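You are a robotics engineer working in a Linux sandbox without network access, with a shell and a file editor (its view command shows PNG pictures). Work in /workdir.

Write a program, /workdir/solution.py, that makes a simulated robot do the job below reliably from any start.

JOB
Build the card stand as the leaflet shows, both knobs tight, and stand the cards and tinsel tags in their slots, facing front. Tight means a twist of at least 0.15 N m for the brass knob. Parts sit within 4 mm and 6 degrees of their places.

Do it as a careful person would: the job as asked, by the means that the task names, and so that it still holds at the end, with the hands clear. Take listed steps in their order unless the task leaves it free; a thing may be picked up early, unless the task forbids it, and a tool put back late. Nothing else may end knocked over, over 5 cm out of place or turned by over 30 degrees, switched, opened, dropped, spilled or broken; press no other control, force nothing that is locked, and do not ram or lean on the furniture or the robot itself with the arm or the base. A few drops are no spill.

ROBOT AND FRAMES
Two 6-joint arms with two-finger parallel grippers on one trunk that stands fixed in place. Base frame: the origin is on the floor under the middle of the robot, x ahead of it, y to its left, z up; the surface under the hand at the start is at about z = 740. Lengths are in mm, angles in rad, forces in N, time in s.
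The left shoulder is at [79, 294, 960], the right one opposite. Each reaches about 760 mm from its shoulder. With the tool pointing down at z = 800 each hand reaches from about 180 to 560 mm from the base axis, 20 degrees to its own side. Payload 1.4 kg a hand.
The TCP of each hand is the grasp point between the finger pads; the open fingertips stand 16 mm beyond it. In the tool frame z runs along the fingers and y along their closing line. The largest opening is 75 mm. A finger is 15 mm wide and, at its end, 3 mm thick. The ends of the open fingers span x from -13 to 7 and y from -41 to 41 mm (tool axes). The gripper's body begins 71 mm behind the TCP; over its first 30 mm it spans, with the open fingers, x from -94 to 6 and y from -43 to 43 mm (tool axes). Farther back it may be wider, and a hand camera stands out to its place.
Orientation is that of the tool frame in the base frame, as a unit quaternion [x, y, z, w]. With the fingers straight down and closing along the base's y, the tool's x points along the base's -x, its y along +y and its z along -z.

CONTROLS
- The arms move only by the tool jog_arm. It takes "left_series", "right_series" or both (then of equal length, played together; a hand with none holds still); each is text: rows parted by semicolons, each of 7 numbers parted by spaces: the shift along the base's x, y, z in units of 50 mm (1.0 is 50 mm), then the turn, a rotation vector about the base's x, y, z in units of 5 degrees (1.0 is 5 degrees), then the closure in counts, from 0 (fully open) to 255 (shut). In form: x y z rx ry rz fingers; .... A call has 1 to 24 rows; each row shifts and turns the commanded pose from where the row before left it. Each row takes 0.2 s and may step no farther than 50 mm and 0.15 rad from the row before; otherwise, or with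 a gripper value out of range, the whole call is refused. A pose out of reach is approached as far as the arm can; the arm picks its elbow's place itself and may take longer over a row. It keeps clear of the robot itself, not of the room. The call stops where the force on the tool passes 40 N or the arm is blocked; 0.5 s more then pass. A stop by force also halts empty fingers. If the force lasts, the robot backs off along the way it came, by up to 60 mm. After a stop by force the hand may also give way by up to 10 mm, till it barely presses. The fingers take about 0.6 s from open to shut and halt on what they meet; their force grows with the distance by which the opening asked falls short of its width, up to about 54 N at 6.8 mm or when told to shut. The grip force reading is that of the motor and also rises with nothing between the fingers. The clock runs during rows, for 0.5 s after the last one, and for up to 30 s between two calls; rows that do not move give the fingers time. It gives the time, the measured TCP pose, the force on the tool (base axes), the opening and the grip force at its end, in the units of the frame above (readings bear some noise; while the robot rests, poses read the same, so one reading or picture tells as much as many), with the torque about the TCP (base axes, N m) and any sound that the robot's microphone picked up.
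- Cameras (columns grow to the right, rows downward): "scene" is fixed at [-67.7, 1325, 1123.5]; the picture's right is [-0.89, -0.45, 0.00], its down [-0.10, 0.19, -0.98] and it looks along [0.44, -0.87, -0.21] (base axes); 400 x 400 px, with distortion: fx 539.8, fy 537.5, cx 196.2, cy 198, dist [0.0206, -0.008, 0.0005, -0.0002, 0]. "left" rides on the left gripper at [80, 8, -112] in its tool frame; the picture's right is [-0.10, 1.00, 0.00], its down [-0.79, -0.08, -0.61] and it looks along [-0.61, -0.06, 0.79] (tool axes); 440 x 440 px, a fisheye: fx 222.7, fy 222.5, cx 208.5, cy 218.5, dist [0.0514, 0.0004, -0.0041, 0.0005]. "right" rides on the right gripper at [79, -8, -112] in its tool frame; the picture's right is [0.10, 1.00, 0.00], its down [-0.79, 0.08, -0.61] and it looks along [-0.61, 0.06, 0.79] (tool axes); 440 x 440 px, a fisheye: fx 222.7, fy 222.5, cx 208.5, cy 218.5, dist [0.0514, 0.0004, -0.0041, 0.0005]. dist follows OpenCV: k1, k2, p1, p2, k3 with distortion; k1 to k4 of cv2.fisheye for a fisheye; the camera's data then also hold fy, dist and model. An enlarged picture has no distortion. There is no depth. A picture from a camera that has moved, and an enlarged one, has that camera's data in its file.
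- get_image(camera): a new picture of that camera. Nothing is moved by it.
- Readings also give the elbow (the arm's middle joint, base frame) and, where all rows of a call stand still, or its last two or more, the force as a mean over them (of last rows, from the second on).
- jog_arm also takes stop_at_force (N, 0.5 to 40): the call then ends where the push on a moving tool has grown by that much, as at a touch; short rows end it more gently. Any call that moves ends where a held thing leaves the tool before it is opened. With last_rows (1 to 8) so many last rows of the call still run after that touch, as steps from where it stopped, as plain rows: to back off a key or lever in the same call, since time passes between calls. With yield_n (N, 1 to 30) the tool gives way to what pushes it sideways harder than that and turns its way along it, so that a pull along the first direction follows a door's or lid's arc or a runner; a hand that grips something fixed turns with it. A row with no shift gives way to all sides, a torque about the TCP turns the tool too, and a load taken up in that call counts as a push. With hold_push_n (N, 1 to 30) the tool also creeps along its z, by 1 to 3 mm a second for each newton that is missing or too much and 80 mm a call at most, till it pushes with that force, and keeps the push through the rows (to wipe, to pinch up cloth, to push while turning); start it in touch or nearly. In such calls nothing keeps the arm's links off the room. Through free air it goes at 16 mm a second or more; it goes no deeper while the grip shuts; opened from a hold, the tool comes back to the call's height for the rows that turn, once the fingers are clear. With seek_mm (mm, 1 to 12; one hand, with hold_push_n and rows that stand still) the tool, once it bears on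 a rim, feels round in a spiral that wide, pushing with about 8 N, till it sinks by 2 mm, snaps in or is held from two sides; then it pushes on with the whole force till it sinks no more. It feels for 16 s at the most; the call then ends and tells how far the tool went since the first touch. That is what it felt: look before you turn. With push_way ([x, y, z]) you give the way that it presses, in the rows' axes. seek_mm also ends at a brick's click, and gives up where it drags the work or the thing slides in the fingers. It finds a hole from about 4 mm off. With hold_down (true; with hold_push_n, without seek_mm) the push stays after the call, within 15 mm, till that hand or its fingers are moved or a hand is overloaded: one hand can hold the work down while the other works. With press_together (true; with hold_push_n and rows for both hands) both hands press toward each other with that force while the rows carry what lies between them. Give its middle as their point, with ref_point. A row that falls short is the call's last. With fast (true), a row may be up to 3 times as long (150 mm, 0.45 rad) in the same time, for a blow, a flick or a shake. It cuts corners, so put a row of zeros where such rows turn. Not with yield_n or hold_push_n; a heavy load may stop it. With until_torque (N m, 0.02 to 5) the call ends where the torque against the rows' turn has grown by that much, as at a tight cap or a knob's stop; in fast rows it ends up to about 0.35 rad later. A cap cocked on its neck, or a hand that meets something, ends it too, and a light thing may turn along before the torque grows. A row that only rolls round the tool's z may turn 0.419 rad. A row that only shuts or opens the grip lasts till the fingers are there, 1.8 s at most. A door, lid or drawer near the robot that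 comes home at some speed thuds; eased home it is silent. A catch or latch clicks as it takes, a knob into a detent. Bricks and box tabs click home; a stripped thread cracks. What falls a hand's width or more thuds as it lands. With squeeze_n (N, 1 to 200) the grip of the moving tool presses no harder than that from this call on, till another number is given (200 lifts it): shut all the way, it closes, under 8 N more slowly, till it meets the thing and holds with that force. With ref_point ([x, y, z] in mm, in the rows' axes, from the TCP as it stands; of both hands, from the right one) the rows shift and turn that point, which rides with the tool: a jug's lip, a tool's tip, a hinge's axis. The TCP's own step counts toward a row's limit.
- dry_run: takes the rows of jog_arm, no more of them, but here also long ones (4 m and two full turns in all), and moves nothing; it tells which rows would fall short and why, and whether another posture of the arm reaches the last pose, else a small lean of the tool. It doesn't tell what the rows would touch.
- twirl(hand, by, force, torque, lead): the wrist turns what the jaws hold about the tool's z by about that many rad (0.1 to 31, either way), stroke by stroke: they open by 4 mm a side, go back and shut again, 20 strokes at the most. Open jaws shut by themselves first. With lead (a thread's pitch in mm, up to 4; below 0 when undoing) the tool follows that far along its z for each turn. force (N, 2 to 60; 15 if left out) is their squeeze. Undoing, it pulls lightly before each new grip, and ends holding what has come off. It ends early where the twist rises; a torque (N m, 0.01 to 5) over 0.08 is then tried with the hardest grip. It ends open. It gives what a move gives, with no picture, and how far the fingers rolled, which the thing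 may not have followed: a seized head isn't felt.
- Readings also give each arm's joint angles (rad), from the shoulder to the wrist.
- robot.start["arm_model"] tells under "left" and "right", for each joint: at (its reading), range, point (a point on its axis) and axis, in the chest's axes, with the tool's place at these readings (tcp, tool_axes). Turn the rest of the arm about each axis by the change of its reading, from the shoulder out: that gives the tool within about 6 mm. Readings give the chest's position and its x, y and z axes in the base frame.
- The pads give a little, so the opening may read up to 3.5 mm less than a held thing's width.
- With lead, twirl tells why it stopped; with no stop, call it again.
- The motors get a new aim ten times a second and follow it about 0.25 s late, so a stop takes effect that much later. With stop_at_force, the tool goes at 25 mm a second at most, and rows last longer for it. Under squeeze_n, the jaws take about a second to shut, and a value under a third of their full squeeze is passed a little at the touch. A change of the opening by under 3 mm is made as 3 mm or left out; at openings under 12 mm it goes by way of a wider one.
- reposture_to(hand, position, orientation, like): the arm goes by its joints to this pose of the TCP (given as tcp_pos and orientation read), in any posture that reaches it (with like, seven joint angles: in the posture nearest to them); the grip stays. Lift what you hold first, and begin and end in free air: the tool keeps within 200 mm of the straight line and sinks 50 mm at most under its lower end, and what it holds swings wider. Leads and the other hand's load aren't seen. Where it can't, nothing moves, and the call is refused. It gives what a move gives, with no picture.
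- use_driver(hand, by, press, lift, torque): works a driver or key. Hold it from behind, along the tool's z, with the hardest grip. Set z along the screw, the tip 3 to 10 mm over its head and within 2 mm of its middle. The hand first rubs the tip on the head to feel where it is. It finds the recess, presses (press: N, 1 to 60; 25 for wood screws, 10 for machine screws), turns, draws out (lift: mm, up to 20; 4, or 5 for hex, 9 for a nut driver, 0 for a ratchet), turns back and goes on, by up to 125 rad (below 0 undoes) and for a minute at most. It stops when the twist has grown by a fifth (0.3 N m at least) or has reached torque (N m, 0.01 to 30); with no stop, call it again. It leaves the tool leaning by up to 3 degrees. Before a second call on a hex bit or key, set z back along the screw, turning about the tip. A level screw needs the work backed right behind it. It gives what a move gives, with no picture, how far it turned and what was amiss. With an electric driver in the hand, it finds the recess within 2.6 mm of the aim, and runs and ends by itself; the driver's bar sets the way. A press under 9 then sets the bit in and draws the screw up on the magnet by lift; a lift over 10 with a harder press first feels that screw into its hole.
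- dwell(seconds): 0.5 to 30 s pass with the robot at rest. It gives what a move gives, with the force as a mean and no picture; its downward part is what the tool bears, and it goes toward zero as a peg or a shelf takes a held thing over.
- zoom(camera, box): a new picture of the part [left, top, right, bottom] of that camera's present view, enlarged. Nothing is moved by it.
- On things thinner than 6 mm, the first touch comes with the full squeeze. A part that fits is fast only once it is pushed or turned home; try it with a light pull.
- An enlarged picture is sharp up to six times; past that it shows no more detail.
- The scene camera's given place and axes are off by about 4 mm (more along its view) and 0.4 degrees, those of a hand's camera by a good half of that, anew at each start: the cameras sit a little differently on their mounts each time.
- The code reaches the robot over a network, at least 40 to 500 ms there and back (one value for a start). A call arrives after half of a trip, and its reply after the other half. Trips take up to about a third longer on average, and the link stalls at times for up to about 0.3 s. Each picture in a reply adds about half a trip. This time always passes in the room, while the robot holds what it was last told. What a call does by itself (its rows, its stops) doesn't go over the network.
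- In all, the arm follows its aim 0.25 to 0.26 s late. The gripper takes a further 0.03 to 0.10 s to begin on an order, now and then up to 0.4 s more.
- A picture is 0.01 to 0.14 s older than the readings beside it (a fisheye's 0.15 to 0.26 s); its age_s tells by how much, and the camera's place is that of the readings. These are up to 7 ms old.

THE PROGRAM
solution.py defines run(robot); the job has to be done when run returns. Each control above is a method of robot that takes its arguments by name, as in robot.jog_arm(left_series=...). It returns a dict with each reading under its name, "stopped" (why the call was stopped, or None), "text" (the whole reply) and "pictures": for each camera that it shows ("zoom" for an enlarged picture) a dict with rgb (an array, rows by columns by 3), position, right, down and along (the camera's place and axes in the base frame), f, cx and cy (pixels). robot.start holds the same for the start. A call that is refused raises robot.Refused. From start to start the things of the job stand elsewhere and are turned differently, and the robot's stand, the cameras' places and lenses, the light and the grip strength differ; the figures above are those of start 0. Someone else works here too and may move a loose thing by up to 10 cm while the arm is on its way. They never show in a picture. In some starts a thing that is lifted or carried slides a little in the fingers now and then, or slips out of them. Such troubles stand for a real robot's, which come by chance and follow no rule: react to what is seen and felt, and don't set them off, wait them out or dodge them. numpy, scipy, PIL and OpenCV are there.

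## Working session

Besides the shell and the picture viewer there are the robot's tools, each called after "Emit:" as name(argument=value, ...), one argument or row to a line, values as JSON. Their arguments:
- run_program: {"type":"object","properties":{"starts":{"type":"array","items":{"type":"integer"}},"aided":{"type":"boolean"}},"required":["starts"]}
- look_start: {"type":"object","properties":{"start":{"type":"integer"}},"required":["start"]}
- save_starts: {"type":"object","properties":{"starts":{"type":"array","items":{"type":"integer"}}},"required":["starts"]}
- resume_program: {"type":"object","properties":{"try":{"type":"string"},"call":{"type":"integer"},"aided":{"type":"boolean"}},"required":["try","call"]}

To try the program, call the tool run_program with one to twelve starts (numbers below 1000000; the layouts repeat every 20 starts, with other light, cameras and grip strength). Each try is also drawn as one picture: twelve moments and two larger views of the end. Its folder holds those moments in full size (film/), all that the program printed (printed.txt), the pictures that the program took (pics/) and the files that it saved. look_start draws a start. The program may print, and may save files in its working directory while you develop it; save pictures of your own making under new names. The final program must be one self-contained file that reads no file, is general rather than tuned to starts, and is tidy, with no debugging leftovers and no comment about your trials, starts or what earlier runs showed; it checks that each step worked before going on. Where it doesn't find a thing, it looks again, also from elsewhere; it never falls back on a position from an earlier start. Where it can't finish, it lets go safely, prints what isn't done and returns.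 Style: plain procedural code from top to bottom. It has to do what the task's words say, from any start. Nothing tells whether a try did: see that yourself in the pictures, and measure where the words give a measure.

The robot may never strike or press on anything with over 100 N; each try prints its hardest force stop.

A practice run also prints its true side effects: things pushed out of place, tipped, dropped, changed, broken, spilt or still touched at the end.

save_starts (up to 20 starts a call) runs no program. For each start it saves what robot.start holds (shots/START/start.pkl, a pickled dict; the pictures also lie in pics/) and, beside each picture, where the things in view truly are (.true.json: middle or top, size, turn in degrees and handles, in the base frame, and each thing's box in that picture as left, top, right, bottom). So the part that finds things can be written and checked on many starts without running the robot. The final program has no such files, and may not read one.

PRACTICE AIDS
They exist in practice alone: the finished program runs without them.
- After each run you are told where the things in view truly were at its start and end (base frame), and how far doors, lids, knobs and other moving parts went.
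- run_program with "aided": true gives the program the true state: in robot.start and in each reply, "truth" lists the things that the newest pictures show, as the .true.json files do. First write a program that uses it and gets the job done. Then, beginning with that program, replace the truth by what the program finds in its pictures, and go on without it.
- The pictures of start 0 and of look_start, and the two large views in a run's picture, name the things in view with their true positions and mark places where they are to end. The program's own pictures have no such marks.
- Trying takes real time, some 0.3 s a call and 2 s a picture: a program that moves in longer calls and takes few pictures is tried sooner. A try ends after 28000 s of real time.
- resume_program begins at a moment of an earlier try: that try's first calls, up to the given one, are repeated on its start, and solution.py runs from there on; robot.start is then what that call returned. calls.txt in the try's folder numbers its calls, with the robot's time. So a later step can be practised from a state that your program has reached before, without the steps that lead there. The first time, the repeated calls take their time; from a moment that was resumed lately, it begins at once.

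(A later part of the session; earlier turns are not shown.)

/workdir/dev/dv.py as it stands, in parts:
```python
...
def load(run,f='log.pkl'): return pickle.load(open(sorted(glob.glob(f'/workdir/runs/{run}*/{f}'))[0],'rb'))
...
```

```bash
cd /workdir/runs; head -c 2500 021_start2/say.txt; echo ......; grep -v "^ *[0-9]* *[lrs] " 021_start8/say.txt | head -50
```

```text
   4    l base        m0.97 w19.8 c0.92 [  1.7   9.1  -6.4 |  0.5  -0.6  -0.0] 
   6    r base        m0.96 w32.2 c0.87 [  0.2  -0.4 -20.8 | -1.6   2.1   1.4] 
   8    r base        m0.92 w53.9 c0.87 [  5.5  -1.5   2.5 |  0.0  -0.1  -0.1] 
   8    r rack        m0.92 w155.7 c0.73 [ -1.5  -1.0  -0.6 |  0.1   0.1  -0.0] 
   8   slide base [array([474.2, -67.2]), array([486.2, -67.2])]
  10    l base        m0.81 w36.7 c0.79 [  2.0  -0.9   6.0 | -0.5  -0.7   0.2] 
  12    r base        m0.77 w45.2 c0.84 [  2.4  -1.8  -2.0 | -0.1  -0.2  -0.4] 
  13      settle [  3.7  -0.3   1.4 | -0.1   0.3   0.2] [  3.2 -15.3   9.   -0.2  -1.6  -0.3]
  15      settle [  1.1   0.5   1.1 |  0.1   0.0  -0.1] [  3.9 -12.2  10.4   1.4  -2.    0.2]
  23 TROUBLE base the base does not slide
  23   refind base
  24 TROUBLE base the right arm fell short
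  24   refind base
  25    r base        m0.41 w61.7 c0.80 [ -8.2  -5.3   0.8 |  0.2  -0.4  -0.1] BAD
  25   slide base [array([472.6, -67.7]), array([484.6, -67.7])]
  26 TROUBLE base the left arm fell short
  26   refind base
  27    r base        m0.47 w63.4 c0.83 [ -9.1  -5.4   0.8 |  0.2  -0.3  -0.0] 
  27   slide base [array([473.7, -72. ]), array([485.7, -72. ])]
  29    l base        m0.38 w37.1 c0.80 [  2.7   5.9   0.1 |  0.1  -0.4   0.3] BAD
  29 TROUBLE base the base is not where it was
  29 Traceback (most recent call last):
  File "solution.py", line 1947, in run
    experiment()
    ~~~~~~~~~~^^
  File "solution.py", line 1966, in experiment
    assert try_to(draw_base, "base")
           ~~~~~~^^^^^^^^^^^^^^^^^^^
AssertionError

  29 == end t=48 real=79 pics=9 cpu=7
......
   8   slide base [array([469.8,  43.5])]
  13      settle [  1.8   1.5   0.6 | -0.1  -0.0  -0.1] [ -3.8 -10.5   6.5   4.4  -0.3  -0. ]
  15      settle [  2.1   0.7   0.5 | -0.1   0.2  -0.1] [  4.1 -11.7  10.   -0.3   0.8  -0.3]
  23 TROUBLE base the base does not slide
  23   refind base
  24 TROUBLE base the left arm fell short
  24   refind base
  25 == do_step side 1 t=39 real=55 pics=7 cpu=5
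  27   close_on right side 1 pad [ 0. -8. 56.] z [ 0.  -0.3 -1. ]
  28      settle [  3.9  12.8 -15.1 |  3.7  -8.5   3.4] [-52.9 -42.   47.  -57.3 -56.2 -57.3]
  29      settle [ -3.4  11.5 -16.0 |  1.8  -4.1   3.1] [ -90.4  -57.8  104.  -114.3 -113.2 -114.3]
  30      settle [ -8.8  10.5 -15.5 | -0.1  -1.1   2.6] [ -89.7  -52.9  150.  -150.  -131.4 -150. ]
  33 TROUBLE side 1 the right hand does not get to its grip
  33   refind side 1
  35 == do_step side 1 t=63 real=91 pics=9 cpu=6
  37   close_on right side 1 pad [ 0. -8. 56.] z [ 0.  -0.3 -1. ]
  38      settle [ -1.3   8.3  -4.8 | -0.1  -0.1   0.8] [ -92.1  -66.   150.  -150.  -133.1 -150. ]
  39      settle [ -3.2   8.6  -9.6 | -0.7  -0.0   1.0] [ -92.   -63.2  150.  -150.  -132.7 -150. ]
  40      settle [ -3.2   9.1  -8.2 | -0.8  -0.1   1.0] [ -91.6  -63.6  150.  -150.  -133.6 -150. ]
  43 TROUBLE side 1 the right hand does not get to its grip
  43   refind side 1
  45 == do_step side 1 t=86 real=125 pics=11 cpu=7
  48   close_on right side 1 pad [ 0. -8. 56.] z [ 0.  -0.3 -1. ]
  49      settle [ -2.2   5.5  27.1 |  1.1   0.4   3.5] [ -66.3 -120.6  149.7  -93.  -127.6 -150. ]
  50      settle [ -2.0   6.6  22.8 | -0.2  -0.1   3.3] [ -48.9 -150.   132.4  -36.  -129.5 -150. ]
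  51 STOPPED stopped in row 9 (right hand): the force on the tool passed its limit at 41 N (the readings are from after the stop); the commanded pose is now the measured one
  54 TROUBLE side 1 stopped in row 9 (right hand): the force on the tool passed its limit at 41 N (the readings are from after the stop); the commanded pose is now the measured one
  54   refind side 1
  57 == do_step side 1 t=114 real=162 pics=13 cpu=8
  59   close_on right side 1 pad [ 0. -8. 56.] z [ 0.  -0.3 -1. ]
  60      settle [ -6.3 -34.2 -20.4 |  0.1   7.7  -5.5] [  1.2 -93.   75.4 -20.2 -72.5 -93. ]
  61      settle [  1.0 -34.2 -16.3 |  2.0   3.7  -5.8] [ 11.7 -36.   18.4 -51.3 -15.5 -36. ]
  62      settle [  1.7 -31.9  -5.3 |  4.3   0.8  -4.2] [   9.6    0.5  -29.  -108.3   -5.9   11.6]
  65 TROUBLE side 1 the right hand does not get to its grip
  65 Traceback (most recent call last):
  File "solution.py", line 1947, in run
    experiment()
    ~~~~~~~~~~^^
  File "solution.py", line 1968, in experiment
    for k in (1,0,2,3,4,5,6,7): assert try_to(do_step, steps[k].name, steps[k])
                                       ~~~~~~^^^^^^^^^^^^^^^^^^^^^^^^^^^^^^^^^^
AssertionError

  65 == end t=133 real=188 pics=14 cpu=8
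```

View /workdir/runs/021_start8/film.png

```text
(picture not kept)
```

```bash
cd /workdir/runs; python3 - <<'E'
import pickle
for run in ('021_start8','021_start2'):
  L=pickle.load(open(run+'/log.pkl','rb'))
  for c,n,kw,r in L:
    if 16<=c<=19:
        print(c,n,{k:(v.count(';')+1) for k,v in kw.items() if 'series' in k}, r.get('stopped'), r.get('left_tcp_pos'), r.get('right_tcp_pos'), r.get('left_contact_force'), r.get('right_contact_force'))
        if c==17: print(r['text'][:600]); print(kw['left_series'][:900])
E
```

```text
16 jog_arm {'right_series': 1} None [582.1, 182.5, 795.0] [550.2, -108.6, 796.1] [-2.6, 1.0, 0.7] [-1.8, 0.2, 1.0]
17 jog_arm {'left_series': 8, 'right_series': 8} None [534.9, 187.3, 792.0] [534.2, -101.6, 794.6] [7.7, -1.8, -0.6] [3.3, 1.0, 4.2]
time_s: 29.4
left_tcp_pos: [534.9, 187.3, 792.0]
left_orientation: [0.045, 0.92, 0.007, 0.389]
left_contact_force: [7.7, -1.8, -0.6]
left_wrist_torque: [0.4, 0.07, 0.16]
left_width: 31.9
left_grip_force: 55.1
left_joint angles: [0.284, 0.628, 0.0, 1.988, -0.258, 1.754, 0.112]
left_elbow: [227.9, 250.9, 1174.1]
right_tcp_pos: [534.2, -101.6, 794.6]
right_orientation: [0.023, 0.922, -0.008, 0.387]
right_contact_force: [3.3, 1.0, 4.2]
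right_wrist_torque: [0.01, -0.18, -0.21]
right_width: 31.9
right_grip_force: 55.0
right_joint angles: [0.482, 0.716, 0.0, 1.791, -0.087, 1.937, 0.391]
right_elbow: 
-0.44595 0.04290 -0.27110 0.12233 0.93362 -0.00089 255;-0.44595 0.04290 -0.27110 0.12233 0.93362 -0.00089 255;-0.14643 0.03232 0.00213 0.04479 -0.00610 0.19845 255;-0.14683 0.03146 0.00242 0.04492 -0.00643 0.19824 255;-0.14720 0.03060 0.00271 0.04503 -0.00677 0.19802 255;-0.14755 0.02972 0.00300 0.04513 -0.00712 0.19778 255;-0.14787 0.02883 0.00329 0.04522 -0.00749 0.19753 255;-0.14818 0.02794 0.00359 0.04529 -0.00786 0.19726 255
18 jog_arm {'left_series': 1} None [534.6, 186.4, 791.7] [534.2, -101.6, 794.5] [3.7, -1.0, 1.2] [3.6, 1.6, 1.2]
19 jog_arm {'left_series': 1} None [509.5, 191.2, 774.9] [534.1, -101.7, 794.5] [0.8, 0.1, 1.4] [4.2, 2.2, 1.1]
16 jog_arm {'right_series': 1} None [622.0, 67.5, 803.2] [603.0, -225.8, 785.1] [-2.7, 1.9, 0.8] [-3.4, 0.7, 1.6]
17 jog_arm {'left_series': 15, 'right_series': 15} None [549.1, 64.2, 800.0] [539.0, -222.8, 783.0] [8.4, -2.6, -0.9] [4.9, 0.1, -0.4]
time_s: 31.5
left_tcp_pos: [549.1, 64.2, 800.0]
left_orientation: [0.01, 0.912, -0.03, 0.41]
left_contact_force: [8.4, -2.6, -0.9]
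left_wrist_torque: [0.29, -0.13, -0.03]
left_width: 31.9
left_grip_force: 51.0
left_joint angles: [0.518, 0.764, 0.0, 1.712, -0.133, 1.89, 0.361]
left_elbow: [236.1, 200.1, 1151.0]
right_tcp_pos: [539.0, -222.8, 783.0]
right_orientation: [0.004, 0.929, -0.02, 0.371]
right_contact_force: [4.9, 0.1, -0.4]
right_wrist_torque: [-0.04, -0.4, 0.09]
right_width: 31.9
right_grip_force: 51.4
right_joint angles: [0.209, 0.651, 0.0, 1.962, -0.213, 1.754, 0.147]
right_elbow: [
-0.40220 0.03182 -0.29325 0.25923 0.87218 -0.16961 255;-0.40220 0.03182 -0.29325 0.25923 0.87218 -0.16961 255;-0.11379 0.00662 -0.00027 0.00622 0.00130 0.02944 255;-0.11372 0.00658 -0.00015 0.00616 0.00117 0.02941 255;-0.11365 0.00653 -0.00004 0.00610 0.00105 0.02937 255;-0.11359 0.00648 0.00007 0.00603 0.00093 0.02933 255;-0.11352 0.00643 0.00018 0.00597 0.00081 0.02930 255;-0.11345 0.00638 0.00028 0.00590 0.00070 0.02926 255;-0.11339 0.00633 0.00039 0.00583 0.00059 0.02923 255;-0.11332 0.00628 0.00049 0.00575 0.00048 0.02919 255;-0.11325 0.00622 0.00058 0.00567 0.00038 0.02916 255;-0.11318 0.00617 0.00068 0.00558 0.00027 0.02912 255;-0.11312 0.00611 0.00077 0.00549 0.00017 0.02909 255;-0.11305 0.00605 0.00086 0.00540 0.00008 0.02905 255;-0.11298 0.00599 0.00096 0.00529 -0.00002 0.02902 255
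18 jog_arm {'left_series': 1} None [548.5, 64.8, 799.1] [538.9, -222.9, 782.9] [1.4, -0.3, 3.3] [6.7, 0.5, -0.3]
19 jog_arm {'left_series': 1} None [533.6, 71.4, 786.2] [538.7, -222.9, 782.8] [-0.6, 0.8, 4.2] [6.8, 2.0, -0.3]
```

```bash
cd /workdir/runs; python3 - <<'E'
import pickle,glob,re,collections
C=collections.Counter()
for f in glob.glob('*/log.pkl'):
  try: L=pickle.load(open(f,'rb'))
  except Exception as e: continue
  for c,n,kw,r in L:
    for l in r.get('text','').split('\n'):
        if not re.match(r'(time_s|left_|right_|chest)',l):
            C[(re.sub(r'-?\d+\.?\d*','#',l)[:260], bool(r.get('stopped')))]+=1
for k,v in C.most_common(40): print(v,k)
E
grep -rh "short\|reach" */calls.txt */printed.txt | sed 's/[0-9.]\+/#/g' | cut -c1-220 | sort | uniq -c | sort -rn | head
```

```text
      2 base: the left arm fell short
      1 unreachable right [ # -# #] -#
      1 unreachable right [ # -#  # ] #
      1 unreachable right [ # -#   #] #
      1 unreachable left [#         # #] -#
      1 base: the right arm fell short
      1 <run_path>#Trouble: the left arm fell shortTraceback (most recent call last):
  File "<stdin>", line 6, in <module>
ValueError: not enough values to unpack (expected 4, got 2)
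```

```bash
cd /workdir/runs; grep -n "==\|TROUBLE" 021_start5/say.txt | head -20; awk '$1>=84 && $1<=135' 021_start5/say.txt | cut -c1-130
```

```text
5:   8 == do_step side 1 t=14 real=16 pics=4 cpu=4
11:  14 == insert right side 1 t=31 real=31 pics=5 cpu=5
43:  40 == do_step side 0 t=92 real=121 pics=14 cpu=7
53:  53 == insert left side 0 t=125 real=160 pics=17 cpu=8
89:  80 == do_step red rail t=187 real=256 pics=28 cpu=11
96:  88 == insert left red rail t=208 real=275 pics=30 cpu=13
129: 110 TROUBLE red rail the red rail does not go in
133: 112 == do_step red rail t=267 real=382 pics=40 cpu=17
134: 112 == insert left red rail t=267 real=382 pics=40 cpu=17
170: 135 TROUBLE red rail the red rail does not go in
174: 137 == do_step red rail t=326 real=474 pics=50 cpu=20
175: 137 == insert left red rail t=326 real=474 pics=50 cpu=20
213: 162 TROUBLE red rail the red rail does not go in
217: 165 == do_step red rail t=396 real=574 pics=60 cpu=24
218: 165 == insert left red rail t=396 real=574 pics=60 cpu=24
272: 197 TROUBLE red rail the red rail does not go in
282: 197 == end t=471 real=692 pics=72 cpu=28
  84    l red rail    m0.90 w42.4 c0.66 [  1.4  -3.0   1.8 | -0.7  -0.7  -0.1] 
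  84   close_on left red rail pad [ 0.   0.  14.1] z [ 0.  0. -1.]
  85      settle [  3.2  -1.7   2.8 |  0.4   0.7  -0.2] [-3.7 -8.5 -4.8  1.8  1.3 -2.1]
  86      settle [ -1.4  -1.0   1.0 | -0.1   0.1  -0.1] [ -5.6 -11.7  -1.6   1.2   0.7  -4.6]
  88 == insert left red rail t=208 real=275 pics=30 cpu=13
  92    l side 0      m0.35 w 5.3 c0.32 [  0.6  -0.5   0.2 | -0.1  -0.2   0.2] BAD
  92    l side 1      m0.77 w 3.4 c0.47 [ -0.2  -0.0   0.3 |  0.0   0.2  -0.1] 
  92    l red rail    m0.77 w37.4 c0.46 [  0.1  -1.1   5.2 |  1.5  -0.0   0.1] 
  93    r side 0      m0.75 w 6.1 c0.32 [  0.8   1.4   1.4 |  0.1  -0.1   0.2] 
  93    r side 1      m0.64 w30.7 c0.42 [  1.1  -0.7   1.0 |  0.0   0.3  -0.4] 
  93    r red rail    m0.74 w64.7 c0.68 [ -0.6  -0.6  -2.4 | -2.5  -0.8   0.6] 
  94      settle [  0.6   1.7   1.9 |  0.2  -0.3   0.3] [-3.9 -6.1 -3.8 -1.1 -4.7 -7.1]
  95    l side 0      m0.41 w 9.5 c0.36 [ -0.1  -1.0  -0.0 | -0.1   0.1  -0.0] BAD
  95    l side 1      m0.73 w 5.6 c0.37 [  0.0   2.7   0.8 | -0.3   1.1  -0.5] 
  95    l red rail    m0.76 w37.4 c0.45 [  0.0  -0.2   0.1 |  0.0  -0.0  -0.0] 
  96    r side 0      m0.89 w 4.6 c0.24 [  0.1   0.3  -0.0 |  0.0  -0.0   0.1] 
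  96    r side 1      m0.66 w33.8 c0.46 [ -0.5  -1.7  -0.4 |  0.5  -0.6   0.3] 
  96    r red rail    m0.73 w61.2 c0.62 [  0.3   0.2   0.1 | -0.1  -0.5   0.3] 
  97      settle [ -0.3  -0.7   1.9 |  0.1  -0.1  -0.1] [-5.5 -4.3 -2.8 -3.5 -6.  -7.8]
  98      glide  [  2.0   0.6  13.6 |  0.2  -0.7   0.1] [13.2 14.1] [-1.1, 0.8, 7.1]
 100      settle [ -0.1   1.0  -2.0 |  0.1   0.0   0.1] [-4.6 -5.4 -5.4 -0.1 -6.3 -8.1]
 101    l side 0      m0.42 w11.1 c0.38 [  0.2  -0.5   0.2 | -0.0  -0.2   0.1] BAD
 101    l side 1      m0.85 w 4.7 c0.41 [  0.0   0.9  -0.1 |  0.3   0.1   0.1] 
 101    l red rail    m0.75 w38.3 c0.46 [ -0.0   0.4   0.1 |  0.8  -0.1  -0.3] 
 102    r side 0      m0.83 w 5.1 c0.22 [ -0.1  -0.3   0.1 | -0.0  -0.1  -0.1] 
 102    r side 1      m0.65 w34.0 c0.43 [ -0.2  -0.4   0.1 | -0.0   0.1   0.0] 
 102    r red rail    m0.70 w61.6 c0.63 [  0.4   0.3   0.2 | -0.6  -0.4   0.2] 
 103      glide  [  1.1   4.1  10.5 |  1.2  -0.7   0.1] [ 8.1 12.9] [-0.3, 0.3, 4.4]
 105      settle [ -0.4  -0.5   0.0 |  0.2   0.1  -0.1] [-5.8 -6.9 -3.2 -2.5 -7.  -8.5]
 106    l side 0      m0.38 w11.6 c0.40 [  0.5  -0.3   0.1 |  0.0  -0.1   0.3] BAD
 106    l side 1      m0.90 w 4.9 c0.38 [  0.1   0.6   0.0 |  0.2   0.1   0.0] 
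 106    l red rail    m0.81 w38.3 c0.46 [  0.0   0.7  -0.3 |  0.1  -0.0  -0.1] 
 107    r side 0      m0.89 w 4.6 c0.29 [ -0.1  -0.3   0.0 | -0.0  -0.1  -0.1] 
 107    r side 1      m0.61 w33.6 c0.46 [ -0.1  -0.3   0.0 | -0.0  -0.1  -0.1] 
 107    r red rail    m0.74 w61.1 c0.62 [  0.4   0.7   0.6 |  1.2  -0.3  -0.0] 
 108      settle [  0.0  -0.2  -1.0 | -0.1  -0.0  -0.1] [-5.5 -7.1 -4.8  0.1 -6.  -7.4]
 109      glide  [ -0.1   1.8   6.6 |  0.6  -0.2   0.4] [5.5 7.8] [1.3, -1.6, 2.8]
 110 TROUBLE red rail the red rail does not go in
 111    l red rail    m0.77 w38.0 c0.48 [  0.2   1.1   1.5 |  0.7   0.0  -0.1] 
 111   refind base
 112    r base        m0.68 w76.6 c0.64 [  0.6  -0.2  -0.3 |  0.0   0.0  -0.2] 
 112 == do_step red rail t=267 real=382 pics=40 cpu=17
 112 == insert left red rail t=267 real=382 pics=40 cpu=17
 114    l side 0      m0.38 w10.6 c0.43 [  0.5  -0.1   0.0 | -0.0   0.1   0.0] BAD
 114    l side 1      m1.00 w 2.8 c0.37 [ -0.5   0.4   0.2 | -0.0   0.0  -0.1] 
 114    l red rail    m0.78 w38.2 c0.46 [  0.0  -0.4  -0.3 | -0.0  -0.0  -0.0] 
 115    r side 0      m0.71 w 5.3 c0.31 [  0.1   1.5  -0.1 |  0.0   0.0   0.3] 
 115    r side 1      m0.62 w34.8 c0.45 [  0.0   0.2  -0.1 |  0.0  -0.0  -0.1] 
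 115    r red rail    m0.73 w61.9 c0.64 [  0.1  -0.2  -1.5 | -0.7  -0.5   0.1] 
 116      settle [  1.0  -0.1  -0.3 |  0.1   0.1  -0.2] [-4.9 -9.9 -0.9 -2.4 -5.8 -4.7]
 117    l side 0      m0.44 w 8.4 c0.38 [  0.1  -0.1   0.2 |  0.1  -0.2   0.1] BAD
 117    l side 1      m0.88 w 4.2 c0.36 [ -0.0   0.1   0.3 |  0.0   0.0   0.0] 
 117    l red rail    m0.81 w38.3 c0.46 [  0.0   0.1   0.2 |  0.1  -0.1  -0.0] 
 118    r side 0      m0.78 w 4.6 c0.25 [ -0.1   0.2  -0.0 | -0.0  -0.0  -0.0] 
 118    r side 1      m0.66 w34.0 c0.46 [ -0.0  -0.1  -0.1 |  0.0   0.0  -0.0] 
 118    r red rail    m0.70 w61.3 c0.62 [ -0.3   0.1  -0.4 |  0.2  -0.1   0.1] 
 119      settle [ -0.4  -0.3  -1.0 | -0.2  -0.1  -0.2] [-5.4 -9.1 -4.1  1.3 -5.1 -3.2]
 120      glide  [  2.0   3.7   9.6 |  1.3  -0.9  -0.3] [ 7.  12.2] [-1.1, -0.4, 4.9]
 122      settle [ -0.1   0.7  -1.7 |  0.0   0.1   0.1] [ -4.7 -10.5  -5.8   3.7  -4.9  -3.1]
 123    l side 0      m0.26 w 6.7 c0.36 [  0.2  -0.3   0.0 | -0.0  -0.0  -0.1] BAD
 123    l side 1      m1.00 w 3.3 c0.45 [  0.0   0.7  -0.1 |  0.1  -0.0  -0.0] 
 123    l red rail    m0.77 w38.4 c0.49 [  0.0   0.3   0.3 | -0.7  -0.0  -0.1] 
 124    r side 0      m0.80 w 5.1 c0.28 [ -0.1  -0.3   0.0 | -0.0  -0.1  -0.1] 
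 124    r side 1      m0.60 w34.9 c0.47 [  0.1  -0.2  -0.0 |  0.0   0.0  -0.1] 
 124    r red rail    m0.73 w60.7 c0.62 [ -0.1   1.0   0.4 |  1.6  -0.2  -0.1] 
 125      settle [ -0.3  -0.2   0.4 |  0.2   0.0   0.1] [ -5.5 -10.9  -4.5   2.   -5.9  -5. ]
 126      glide  [  1.9   2.8  10.4 |  1.0  -0.9  -0.1] [ 8.3 12.6] [-0.3, -1.0, 3.9]
 128      settle [  0.7   0.0   1.3 |  0.1   0.1   0.1] [ -5.  -11.6  -0.5  -2.4  -6.2  -5.4]
 129    l side 0      m0.62 w 6.0 c0.32 [  0.3   1.3   0.8 | -0.8  -0.0  -0.2] 
 129    l side 1      m0.69 w 4.8 c0.40 [ -0.0   0.5   0.2 | -0.0  -0.0  -0.1] 
 129    l red rail    m0.80 w38.0 c0.48 [  0.1  -0.8  -0.5 | -0.4   0.0   0.2] 
 130    r side 0      m0.78 w 4.6 c0.26 [  0.0  -1.2   0.2 |  0.1  -1.2  -0.2] 
 130    r side 1      m0.61 w34.3 c0.47 [ -0.0  -0.1   0.1 |  0.0   0.0  -0.0] 
 130    r red rail    m0.70 w59.4 c0.62 [ -0.0   0.8   0.4 |  1.5  -0.1  -0.1] 
 131      settle [  1.0  -3.5   2.7 | -0.3  -0.5  -0.2] [-11.   -6.5   3.9  -1.5  -7.4  -7.9]
 132      settle [ -0.1   1.7  -3.1 |  0.3   0.2   0.1] [ -8.4 -13.5   1.4   2.6  -8.7  -6.9]
 133      settle [  0.0   0.2  -0.4 |  0.1   0.2  -0.1] [ -8.  -15.3   3.4   0.4  -8.2  -6. ]
 134      glide  [  0.1   0.4   6.5 |  0.3  -0.3   0.3] [5.9 7.1] [0.1, 0.6, 2.8]
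 135 TROUBLE red rail the red rail does not go in
```

```bash
cd /workdir/dev; cat p3_models.py; sed -n '/^def leaflet_steps/,$p' p7_grips.py; cat lk.py; K=1 python3 lk.py 021_start5 2 106:side_0,side_1,red_rail 107:side_0,side_1,red_rail
```

```text
# ---------------------------------------------------------------- the parts
# A part's model has x through its thickness, y along its length and z up from its foot.

WOOD, PINE, TRAY, DARK, WHITE = (160, 128, 85), (230, 200, 125), (178, 130, 78), (70, 55, 35), (235, 232, 195)
RED, GREEN, BLUE, BRASS, BLACK = (155, 55, 48), (70, 128, 80), (59, 78, 108), (130, 90, 22), (55, 55, 48)
CARD_THICK = 2.8


def slot_marks(top, length, middles, colour):
    return [box(around(0, 3.4), around(y, length), (top, top + 0.05), colour, "mark") for y in middles]


def base_model():
    pieces = [box((-85, 85), (-170, 170), (0, 22), PINE), box((-85.05, -85), (-70, 70), (4, 18), (210, 90, 75), "mark")]
    for s in (-1, 1):
        pieces += [box(around(65, 32), around(s * 148, 32), (22, 56), PINE),
                   box(around(65, 14.8), around(s * 148, 14.8), (56, 56.05), DARK, "mark"),
                   box((-78.8, 42.2), around(s * 118, 10.2), (22, 22.05), DARK, "mark")]
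    return make_model(pieces)


def side_model():
    pieces, blocks = [], []
    for y, top in ((40, 40), (0, 78), (-40, 116)):
        pieces += [box((-4.5, 4.5), (y - 20, y + 20), (0, top - 8), WHITE)]
        pieces += [box((-4.5, 4.5), (y + s * 11.4, y + s * 20), (top - 8, top), WHITE) for s in (-1, 1)]
        blocks += [box((-4.5, 4.5), (y - 20, y + 20), (0, top), WHITE)]
    return make_model(pieces, blocks)


def rail_model(colour, length, middles):
    pieces = [box((-11, 11), (-165, 165), (6, 26), colour)]
    pieces += [box((-11, 11), ys, (0, 6), colour) for ys in ((-165, -123), (-113, 113), (123, 165))]
    return make_model(pieces + slot_marks(26, length, middles, np.multiply(colour, 0.45)),
                      [box((-11, 11), (-165, 165), (0, 26), colour)])


def bar_model():
    holes = [prism(disc(4.3, 8, y), 2, ends, (110, 110, 95), "mark") for y in (-148, 148) for ends in ((20, 20.05), (-0.05, 0))]
    return make_model([box((-11, 11), (-165, 165), (0, 20), WHITE)] + slot_marks(20, 179, [0], (110, 110, 95)) + holes)


def post_model():
    shaft = [(a * w, b * w, z) for a in (-1, 1) for b in (-1, 1) for w, z in ((5.5, 0), (7, 4), (7, 170))]
    return make_model([hull(shaft, (250, 210, 135)), prism(disc(3, 8), 2, (170, 198), (90, 70, 35), "shiny")])


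def knob_model():
    rings = ((13, 0), (13, 16), (10.4, 22), (5, 25.5))
    return make_model([hull([(x, y, z) for r, z in rings for x, y in disc(r, 16)], BRASS, "shiny")],
                      [box((-13, 13), (-13, 13), (0, 26), BRASS)])


def card_model(width, height, colour):
    return make_model([box(around(0, CARD_THICK), around(0, width), (0, height), colour)])


def tag_model(colour):
    outline = [(s * y, z) for s in (-1, 1) for y, z in ((35.5, 0), (35.5, 83), (20, 99))]
    face = [(s * y, z) for s in (-1, 1) for y, z in ((33, 2.5), (33, 82), (19, 96.5))]
    front = -CARD_THICK / 2
    card, tinsel = prism(outline, 0, (front, -front), (200, 70, 45)), box((-9, 0), (-20, 20), (28, 68), GREEN)
    return make_model([card, prism(face, 0, (front - 0.05, front), colour, "mark")], [card, tinsel])


@lru_cache(maxsize=None)
def hand_model(opening):
    pieces = [box((-97, 8), (-43, 43), (-89, -68), BLACK, "rough"), box((-75, -14), (-31, 31), (-150, -89), BLACK, "rough"),
              box((-14, 75), (-12, 12), (-133, -117), BLACK, "rough"), box((75, 104), (-21, 21), (-140, -117), BLACK, "rough")]
    sections = ((16, -7, 3), (-15, -33, 7), (-52, -90, 23), (-68, -97, 23))
    for s in (-1, 1):
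        for pair in zip(sections, sections[1:]):
            pieces.append(hull([(x, s * (opening / 2 + y), z) for z, back, thick in pair
                                for x in (back, 7.5) for y in (0, thick)], BLACK, "rough"))
    return make_model(pieces, pieces[:3] + [box((72, 104), (-21, 21), (-140, -105), BLACK)] + pieces[4:])


WRIST = make_model([box((-42, 42), (-38, 38), (-36, 105), BLACK, "rough")])
FOREARM_LINK = make_model([box((-100, -20), (-40, 40), (-40, 200), WHITE, "rough"),
                           box((-90, 36), (-42, 42), (200, 281), BLACK, "rough")])
UPPER_LINK = make_model([box((-45, 45), (-50, 50), (-45, 305), WHITE, "rough")])
TABLE = make_model([box((-3000, 3000), (-3000, 3000), (TABLE_Z - 300, TABLE_Z), WOOD, "rough")])
TRUNK = make_model([box((-200, 165), (-410, 410), (772, 864), BLACK, "rough"), box((-200, 100), (-70, 70), (864, 1600), BLACK, "rough")]
                   + [box((15, 105), around(y, 90), (864, 950), BLACK, "rough") for y in (-300, 300)])
LEAFLET = make_model([hull([(x, y, z) for y in (30, 560) for x, z in ((145, 0), (230, 320), (400, 0), (400, 320))], WHITE)])
TUB = make_model([box((160, 420), (-340, -108), (0, 120), WHITE)])
RACK = make_model([box((-35, 305), (-82, 168), (0, 20), TRAY)])
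POST_TRAY = make_model([box((-41, 41), (-162, 106), (0, 9), TRAY)])

HOLDERS = ("base", "rack", "post tray")
BEAMS = ("red rail", "green rail", "blue rail", "bar")
MODELS = {"base": base_model(), "side": side_model(), "post": post_model(), "bar": bar_model(), "knob": knob_model(),
          "red rail": rail_model(RED, 73, (-118.5, -39.5, 39.5, 118.5)), "green rail": rail_model(GREEN, 73, (-79, 0, 79)),
          "blue rail": rail_model(BLUE, 141, (-75, 75)), "winter card": card_model(178, 127, (245, 250, 220)),
          "navy card": card_model(140, 108, (72, 82, 101)), "yellow card": card_model(140, 108, (260, 248, 185)),
          "green tag": tag_model((56, 115, 55)), "white tag": tag_model((185, 165, 135)),
          "rack": RACK, "post tray": POST_TRAY}
def leaflet_steps():
    steps = [make_step("side %d" % k, [("base", shift(-18.3, y, SIDE_FOOT) @ turn_z(90))], 22 - SIDE_FOOT)
             for k, y in enumerate((118, -118))]
    for name, y, top in (("red rail", 40, 40), ("green rail", 0, 78), ("blue rail", -40, 116)):
        steps.append(make_step(name, [("side %d" % k, shift(0, y, top - 14) @ turn_z(-90)) for k in range(2)], 14))
    steps += [make_step("post %d" % k, [("base", shift(65, y, POST_FOOT))], 56 - POST_FOOT) for k, y in enumerate((148, -148))]
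    steps.append(make_step("bar", [("post %d" % k, shift(0, 0, 170)) for k in range(2)], 28))
    steps += [make_step("knob %d" % k, [("post %d" % k, shift(0, 0, 190))], 8) for k in range(2)]
    steps.append(make_step("winter card", [("bar", shift(0, 0, 20 - SLOT_DEPTH))], SLOT_DEPTH))
    tags = {kind: [name for name, thing in now.things.items() if thing.kind == kind] for kind in ("green tag", "white tag")}
    rows = [("blue rail", ["navy card", "yellow card"], (75, -75), 2), ("green rail", tags["green tag"], (79, 0, -79), 1),
            ("red rail", tags["white tag"], (118.5, 39.5, -39.5, -118.5), 0)]
    for rail, names, places, lean in rows:
        # Leaning forward within the slot's play keeps the hand off the cards behind.
        steps += [make_step(name, [(rail, shift(0, y, 26 - SLOT_DEPTH) @ turn_y(-lean))], SLOT_DEPTH) for name, y in zip(names, places)]
    return steps


def seat_of(step):
    """Where a part belongs. A beam lies along the line between its two supports."""
    poses = [pose_of(name) @ T for name, T in step.supports]
    if len(poses) == 1:
        return poses[0]
    along = unit((poses[0] - poses[1])[:3, 3] * (1, 1, 0))
    return frame(np.array([np.cross(along, (0, 0, 1)), along, (0, 0, 1)]).T, (poses[0] + poses[1])[:3, 3] / 2)


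def places_for(step, grips, hands=HANDS, leeway=0):
    kind = now.things[step.name].kind
    return options(kind, seat_of(step), step.depth + 23, grips, hands, (-35, -70) if kind == "knob" else (), leeway=leeway)


def relabel(name, turn):
    """Turns a part's axes by a turn that leaves the part as it is."""
    thing, slope = now.things[name], adjoint(inv(turn))
    thing.pose = thing.pose @ turn
    now.cov[thing.at] = slope @ now.cov[thing.at]
    now.cov[:, thing.at] = now.cov[:, thing.at] @ slope.T


def off_seat(step):
    return pose_step(inv(seat_of(step)) @ pose_of(step.name))
"""lk.py RUN COLS call:name,name ... ; refits and draws"""
exec(open('/workdir/dev/dv.py').read())
ims=[]
for a in sys.argv[3:]:
    c,_,names=a.partition(':'); names=[n.replace('_',' ') for n in names.split(',') if n]
    camera,pic=relook(sys.argv[1],int(c))
    for n in names:
        f=measure(camera,pic,n); print(c,camera,n,'m%.2f w%.1f c%.2f'%(f.matched,f.weight,f.colour),pretty(f.step),'sd',pretty(np.sqrt(np.diag(relation(n,camera+' camera')[2]))))
    im=drawn(camera,pic,names,float(__import__("os").environ.get("K",1.25))); cv2.putText(im,c+camera[0],(4,16),0,.55,(255,255,0),1); ims.append(im)
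sheet(ims,int(sys.argv[2]),rot=False)
106 left side 0 m0.38 w11.6 c0.40 [  0.5  -0.3   0.1 |  0.0  -0.1   0.3] sd [  1.3   1.0   1.1 |  0.4   1.0   0.7]
106 left side 1 m0.90 w4.9 c0.38 [  0.1   0.6   0.0 |  0.2   0.1   0.0] sd [  1.1   0.7   0.8 |  0.4   0.6   0.4]
106 left red rail m0.81 w38.3 c0.46 [  0.0   0.7  -0.3 |  0.1  -0.0  -0.1] sd [  0.3   0.6   0.8 |  0.7   0.6   0.1]
107 right side 0 m0.89 w4.6 c0.29 [ -0.1  -0.3   0.0 | -0.0  -0.1  -0.1] sd [  1.0   0.5   0.5 |  0.3   0.9   0.6]
107 right side 1 m0.61 w33.6 c0.46 [ -0.1  -0.3   0.0 | -0.0  -0.1  -0.1] sd [  0.7   0.6   0.3 |  0.3   0.5   0.3]
107 right red rail m0.74 w61.1 c0.62 [  0.4   0.7   0.6 |  1.2  -0.3  -0.0] sd [  0.4   0.8   0.4 |  0.2   0.5   0.2]
```

View /workdir/pics/a.png

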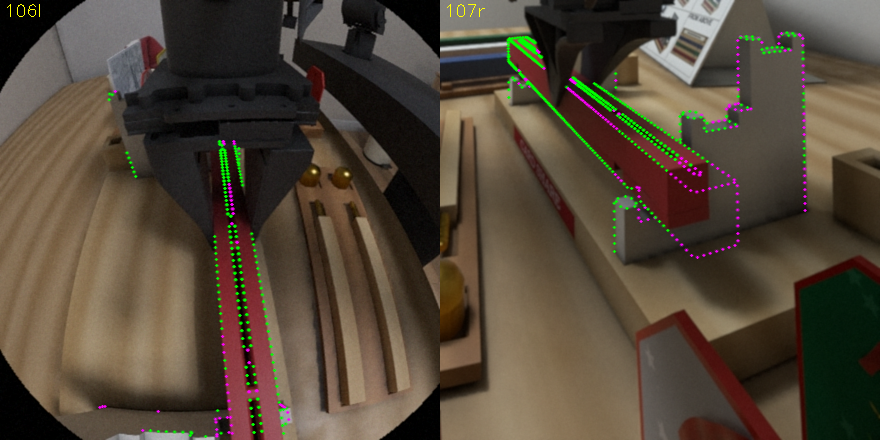

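```bash
cd /workdir/dev; cat p6_look.py; awk '$1>=80 && $1<=85' ../runs/021_start5/say.txt | cut -c1-130
```

```text
# ---------------------------------------------------------------- looking

def zoom_box(lens, points, border=12):
    """The square of a camera's view that just holds these points, if it is worth enlarging."""
    size = lens["image"].shape[0]
    uv = np.clip(project(lens, points), 0, size)
    side = int(max(np.ptp(uv, axis=0).max() + 2 * border, 80))
    left, top = (int(v) for v in np.clip((uv.min(0) + uv.max(0) - side) / 2, 0, size - side))
    return [left, top, left + side, top + side] if side < 245 else None


def take_picture(camera, points=None, border=12):
    """A picture from a camera, enlarged so that it just shows these points of the room."""
    part = points is not None and zoom_box(now.lenses[camera], apply(inv(pose_of(camera + " camera")), points), border)
    if part:
        return prepare(now.robot.zoom(camera=camera, box=part)["pictures"]["zoom"], now.gains[camera])
    return prepare(now.robot.get_image(camera=camera)["pictures"][camera], now.gains[camera])


def balance(camera, pic):
    """Sets the camera's gains by the colour of the table. Gives the picture anew."""
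    eye = pose_of(camera + " camera")
    points = apply(inv(eye), now.rng.uniform((200, -500, TABLE_Z), (700, 600, TABLE_Z), (1500, 3)))
    uv = project(pic, points)
    bare = in_picture(pic, uv) & (cast(view_from(eye)[1], unit(points), eye[2, :3])[0] > np.linalg.norm(points, axis=1) - 1)
    now.gains[camera] = now.gains[camera] * WOOD / np.median(sample(pic, uv[None])[0][bare], axis=0)
    return prepare(pic, now.gains[camera])


def corners_of(*names):
    return np.vstack([blocks_of([placed(name)])[:, 6:, :3].reshape(-1, 3) for name in names])


def view_from(camera_pose):
    """The names of the things, the scene in a camera's axes, and where up is."""
    names, scene = world_scene()
    return names, [(model, inv(camera_pose) @ T) for model, T in scene], camera_pose[2, :3]


def fit_thing(camera, pic, name, whole=False, extra=0.0):
    """Fits a thing (whole: with all that rides on it) to a picture, without taking the result in."""
    names, scene, up = view_from(pose_of(camera + " camera"))
    group = [names.index(n) for n in (riders(name) if whole else [name])]
    _, slope, cov = relation(name, camera + " camera")
    step, information, matched, weight = fit_model([pic], scene, group, up, cov + extra)
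    index = group[0]
    scene[index] = scene[index][0], scene[index][1] @ step_pose(step)
    expected, seen = seen_colours(pic, scene, index, up)
    colour = colour_match(seen, expected).mean() if len(seen) > 8 else 0.5
    return SimpleNamespace(slope=slope, cov=cov + extra, step=step, information=information, matched=matched,
                           weight=weight, colour=colour, whole=len(group) > 1, merit=weight * (matched - 0.5) * colour,
                           good=matched > 0.45 and weight > 2 and colour > 0.2)


def take_in(fit):
    """Corrects the filter by a fit, allowing for the errors of the models."""
    floor = spread(1.0, 0.4) if fit.whole else spread(0.15, 0.08)
    prior, raw = fit.cov + spread(0.02, 0.01), fit.information + spread(1e-4, 1e-2)
    measured = fit.step + np.linalg.solve(raw, np.linalg.solve(prior, fit.step))
    correct(fit.slope, measured, np.linalg.solve(2 * np.eye(6) + raw @ floor, raw))


def best_guess(camera, pic, name, guesses, beat=0.0):
    """Fits a thing from each of these (parent, pose, covariance), and keeps the best fit if it is good enough."""
    thing = now.things[name]
    best = beat, None, thing.parent, thing.pose, now.cov.copy()
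    room = fixtures(riders(name))
    for guess in guesses:
        put(name, *guess)
        fit = fit_thing(camera, pic, name, whole=True)
        inside = gap(blocks_of([(MODELS[thing.kind], pose_of(name) @ step_pose(fit.step))]), room) < -9
        if fit.good and fit.merit > best[0] and not inside:
            best = fit.merit, fit, thing.parent, thing.pose, now.cov.copy()
    _, fit, thing.parent, thing.pose, now.cov = best
    if fit:
        now.cov[thing.at, thing.at] *= 3
        take_in(fit)
    return fit


def measure(camera, pic, name, whole=False):
    """Corrects what is known of a thing from a picture, allowing for more play if it fits badly. Gives the fit."""
    thing, fit = now.things[name], fit_thing(camera, pic, name, whole)
    if fit.matched < 0.66 and fit.weight > 5:
        for scale in (2, 12) if thing.parent in HANDS else (2,):
            extra = scale * play_of(name)
            moved = fit_thing(camera, pic, name, whole, extra)
            if moved.good and moved.matched > fit.matched + 0.12:
                loosen(name, extra)
                fit = moved
                break
    if thing.kind in BEAMS and thing.parent in HANDS and fit.matched < 0.6 and fit.weight > 8:
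        along = [(thing.parent, thing.pose @ shift(0, y, 0), spread((1, 12, 3), 1.5)) for y in (-90, -60, -30, 30, 60, 90)]
        slid = best_guess(camera, pic, name, along, max(fit.merit, 0) + 0.08 * fit.weight)
        if slid:
            return slid
    if fit.good:
        take_in(fit)
    return fit


def choose_view(hand, names, points, stay=True):
    """Joint angles at which the hand's camera tells most about these things near these points."""
    room, rival, start = fixtures(), arm_blocks(other(hand)), joints_now(hand)
    middle, mount, lens = points.mean(0), now.things[hand + " camera"].pose, now.lenses[hand]
    size, opening = np.linalg.norm(points - middle, axis=1).max(), now.arms[hand].opening
    candidates = [(0.0, start)] if stay and clearance(hand, start, opening, room, rival) > 20 else []
    for _ in range(1500):
        azimuth, elevation = now.rng.uniform(-115, 115), now.rng.uniform(10, 70)
        pose = shift(*middle) @ turn_z(azimuth) @ turn_y(elevation) @ shift(-now.rng.uniform(190, 270) - 0.4 * size, 0, 0)
        pose = pose @ turn_y(90) @ turn_z(90) @ turn_x(-now.rng.uniform(12, 28)) @ turn_y(now.rng.uniform(-15, 15))
        q, margin = joints_for(hand, pose @ inv(mount))
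        if margin > 0.1 and clearance(hand, q, opening, room, rival) > 30:
            candidates.append((0.5 + np.linalg.norm((q - start) * LEVERS) / 1200, q))
            if len(candidates) == 20:
                break
    all_names, scene = world_scene()
    own = len(all_names) + 1 + 4 * HANDS.index(hand)
    best = np.inf, start
    for cost, q in candidates:
        scene[own:own + 4] = arm_links(hand, q, opening)
        camera = scene[own][1] @ mount
        view, seen = [(model, inv(camera) @ T) for model, T in scene], apply(inv(camera), points)
        part = zoom_box(lens, seen)
        zoom = 330 / (part[2] - part[0]) if part else 1.0
        cost += 30 * np.mean(~in_picture(lens, project(lens, seen), 10))
        for name in names:
            found = edge_points(lens, view, [all_names.index(name)], camera[2, :3])
            if found:
                near = np.linalg.norm(apply(pose_of(name), found["local"]) - middle, axis=1) < size * 1.2
                J = found["J"][near] * zoom * np.sqrt(found["share"][near, None])
                cost -= 0.5 * np.linalg.slogdet(np.eye(6) + J.T @ J @ spread(1, 0.5))[1]
        best = min(best, (cost, q), key=lambda b: b[0])
    return best[1]


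def go_and_view(hand, names, points, stay=True):
    """Takes the hand's camera to a good view, without disturbing the other arm."""
    for _ in range(3):
        view = choose_view(hand, names, points, stay)
        if np.abs(view - joints_now(hand)).max() < 0.01:
            return
        path = find_path(hand, view, (28, 16))
        if path is not None:
            return follow(hand, path[1:])


# ---------------------------------------------------------------- finding things

def ways_to_lie(kind):
    """The poses in which a thing may rest over the table's origin."""
    if kind in HOLDERS:
        return [np.eye(4)]
    rests = []
    for turn in (0, 90, -90, 180) if kind in BEAMS else (0, 90) if kind == "knob" else (90, -90):
        corners = apply(turn_y(turn), MODELS[kind]["blocks"][:, 6:, :3].reshape(-1, 3))
        middle = (corners.min(0) + corners.max(0)) / 2
        rests.append(shift(-middle[0], -middle[1], -corners[:, 2].min()) @ turn_y(turn))
    return rests


def search(camera, pic, name, middle, reach, headings=np.arange(0, 360, 3), raised=0.0):
    """Looks for a thing anywhere within reach of a point; raised is how far over the table it may lie."""
    kind, eye = now.things[name].kind, pose_of(camera + " camera")
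    group = [(MODELS[now.things[n].kind], inv(pose_of(name)) @ pose_of(n)) for n in riders(name)]
    seen_from = eye[:3, 3] - (*middle, TABLE_Z) if np.ptp(headings) < 90 else np.array([0, 0, 3000.0])
    rests, beam, found = [shift(0, 0, raised / 2) @ rest for rest in ways_to_lie(kind)], kind in BEAMS, []
    for rest in rests[:1] if beam else rests:
        pattern = template([(model, rest @ T) for model, T in group], seen_from)
        for score, T in search_plane(pic, eye, pattern, middle, reach, headings[headings < 180] if beam else headings, 6):
            found += [(score, T, each) for each in (rests if beam else [rest])]
    found.sort(key=lambda guess: -guess[0])
    doubt = spread((15, 15, 0.3 + raised / 2), (0.05 + raised / 6, 0.05 + raised / 6, 3))
    guesses = [(score, (None, T @ rest, adjoint(inv(rest)) @ doubt @ adjoint(inv(rest)).T)) for score, T, rest in found[:12]]
    first = [guess for score, guess in guesses if score > 0.9 * found[0][0]]
    others = [guess for score, guess in guesses[len(first):] if score > 0.6 * found[0][0]]
    return best_guess(camera, pic, name, first) or best_guess(camera, pic, name, others)


def holder_of(name):
    """The thing on the table that carries this one, or else itself."""
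    parent = now.things[name].parent
    return name if parent is None else holder_of(parent)


def refind(name):
    """Looks for a thing where it was and around there, from several places."""
    holder, middle = holder_of(name), corners_of(name).mean(0)
    for attempt in range(4):
        free = [hand for hand in HANDS if not now.arms[hand].held]
        hand = sorted(free, key=lambda hand: -SIDE[hand] * middle[1])[attempt // 2 % len(free)]
        points = np.vstack([corners_of(name) + (x * 45 * attempt, y * 45 * attempt, 0) for x in (-1, 1) for y in (-1, 1)])
        go_and_view(hand, [name], points, attempt == 0)
        pic = take_picture(hand, points, 40)
        if holder != "base":
            measure(hand, pic, "base", whole=True)
        loosen(holder, play_of(holder))
        if holder in HOLDERS:
            place = pose_of(holder)
            if not measure(hand, pic, holder, whole=True).good:
                search(hand, pic, holder, place[:2, 3], 130, heading(place) + np.arange(-30, 31, 3))
            if name == holder or measure(hand, pic, name).good:
                return
            if attempt == 0:
                continue
        if search(hand, pic, name, middle[:2], 130 + 50 * attempt, raised=18):
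            return
    raise Trouble("cannot find the " + name)


def lay_out():
    """Enters all things, still out of sight, with the places that they have in their holders."""
    for k, kind in enumerate(["base", "rack", "post tray", "red rail", "green rail", "blue rail", "bar"]):
        add_thing(kind, kind, None, shift(3000 + 500 * k, 0, 0), spread(1, 1))
    in_slot = spread((0.6, 0.7, 0.3), (0.2, 2.0, 0.5))
    for k in range(2):
        add_thing("side %d" % k, "side", "rack", shift(80 * k, 0, 6), in_slot)
        add_thing("post %d" % k, "post", "post tray", shift(44 * k - 22, 99, 13) @ turn_x(90), spread((1, 0.5, 2), (0.3, 0.5, 1)))
        add_thing("knob %d" % k, "knob", "post tray", shift(44 * k - 22, -136, 6), spread((1, 1, 0.5), (1, 1, 0.1)))
    for k in range(7):
        add_thing("tag %d" % k, "green tag" if k in (0, 3, 5) else "white tag", "rack", shift(43 * k - 17.5, 123, 6) @ turn_y(-1), in_slot)
    for kind, x, y in (("navy card", 175, 0), ("yellow card", 230, 0), ("winter card", 292, 43)):
        add_thing(kind, kind, "rack", shift(x, y, 6), in_slot)


def survey():
    """Finds the base, the holders and the loose beams, from further places as long as one is missing."""
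    tilts = np.arange(-30, 31, 3)
    wanted = {"base": ((500, 30), 180, tilts, 0), "rack": ((310, -340), 170, tilts, 0), "post tray": ((300, 80), 190, tilts, 0)}
    wanted.update({name: ((450, 300), 380, np.arange(0, 180, 3), 18) for name in BEAMS})
    views = [("left", (335, 130, 995), -15, 18, ["base"]), ("left", (380, 420, 995), 10, 15, BEAMS),
             ("right", (300, -330, 995), 0, 20, ["rack"]), ("right", (335, -130, 995), 20, 18, ["base", "post tray"]),
             ("left", (300, 180, 985), -30, 8, wanted), ("right", (400, -200, 985), 10, 25, wanted),
             ("left", (450, 330, 985), 20, 25, wanted), ("right", (260, -300, 975), -10, 8, wanted),
             ("left", (420, 100, 985), -20, 25, wanted), ("left", (300, 480, 975), 30, 10, wanted)]
    found, balanced = [], []
    for k, (hand, place, yaw, pitch, names) in enumerate(views):
        if k > 3 and len(found) == len(wanted):
            break
        travel(hand, joints_for(hand, tool_pose(place, yaw, pitch, yaw))[0])
        pic = take_picture(hand)
        if hand not in balanced:
            pic = balance(hand, pic)
            balanced.append(hand)
        for name in found:
            if name not in BEAMS:
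                measure(hand, pic, name, whole=True)
        found += [name for name in names if name not in found and search(hand, pic, name, *wanted[name])]
    if len(found) < len(wanted):
        raise Trouble("cannot find the " + ", ".join(name for name in wanted if name not in found))
    now.furniture += [(LEAFLET, shift(*pose_of("base")[:3, 3])), (TUB, pose_of("rack"))]
  80    r base        m0.67 w45.7 c0.54 [  0.1  -0.1   0.1 |  0.0  -0.1  -0.0] 
  80    r side 0      m0.78 w38.1 c0.54 [  0.6  -0.5  -0.2 | -0.2  -0.2  -0.2] 
  80    seated? side 0 [ -0.3  -0.7   0.6 | -0.1  -0.2  -0.2] [0.7 0.6]
  80 == do_step red rail t=187 real=256 pics=28 cpu=11
  80   refind red rail
  82    l base        m0.85 w69.6 c0.88 [ -0.7  -0.1  -4.4 |  0.2   0.5  -0.0] 
  84    l red rail    m0.90 w42.4 c0.66 [  1.4  -3.0   1.8 | -0.7  -0.7  -0.1] 
  84   close_on left red rail pad [ 0.   0.  14.1] z [ 0.  0. -1.]
  85      settle [  3.2  -1.7   2.8 |  0.4   0.7  -0.2] [-3.7 -8.5 -4.8  1.8  1.3 -2.1]
```

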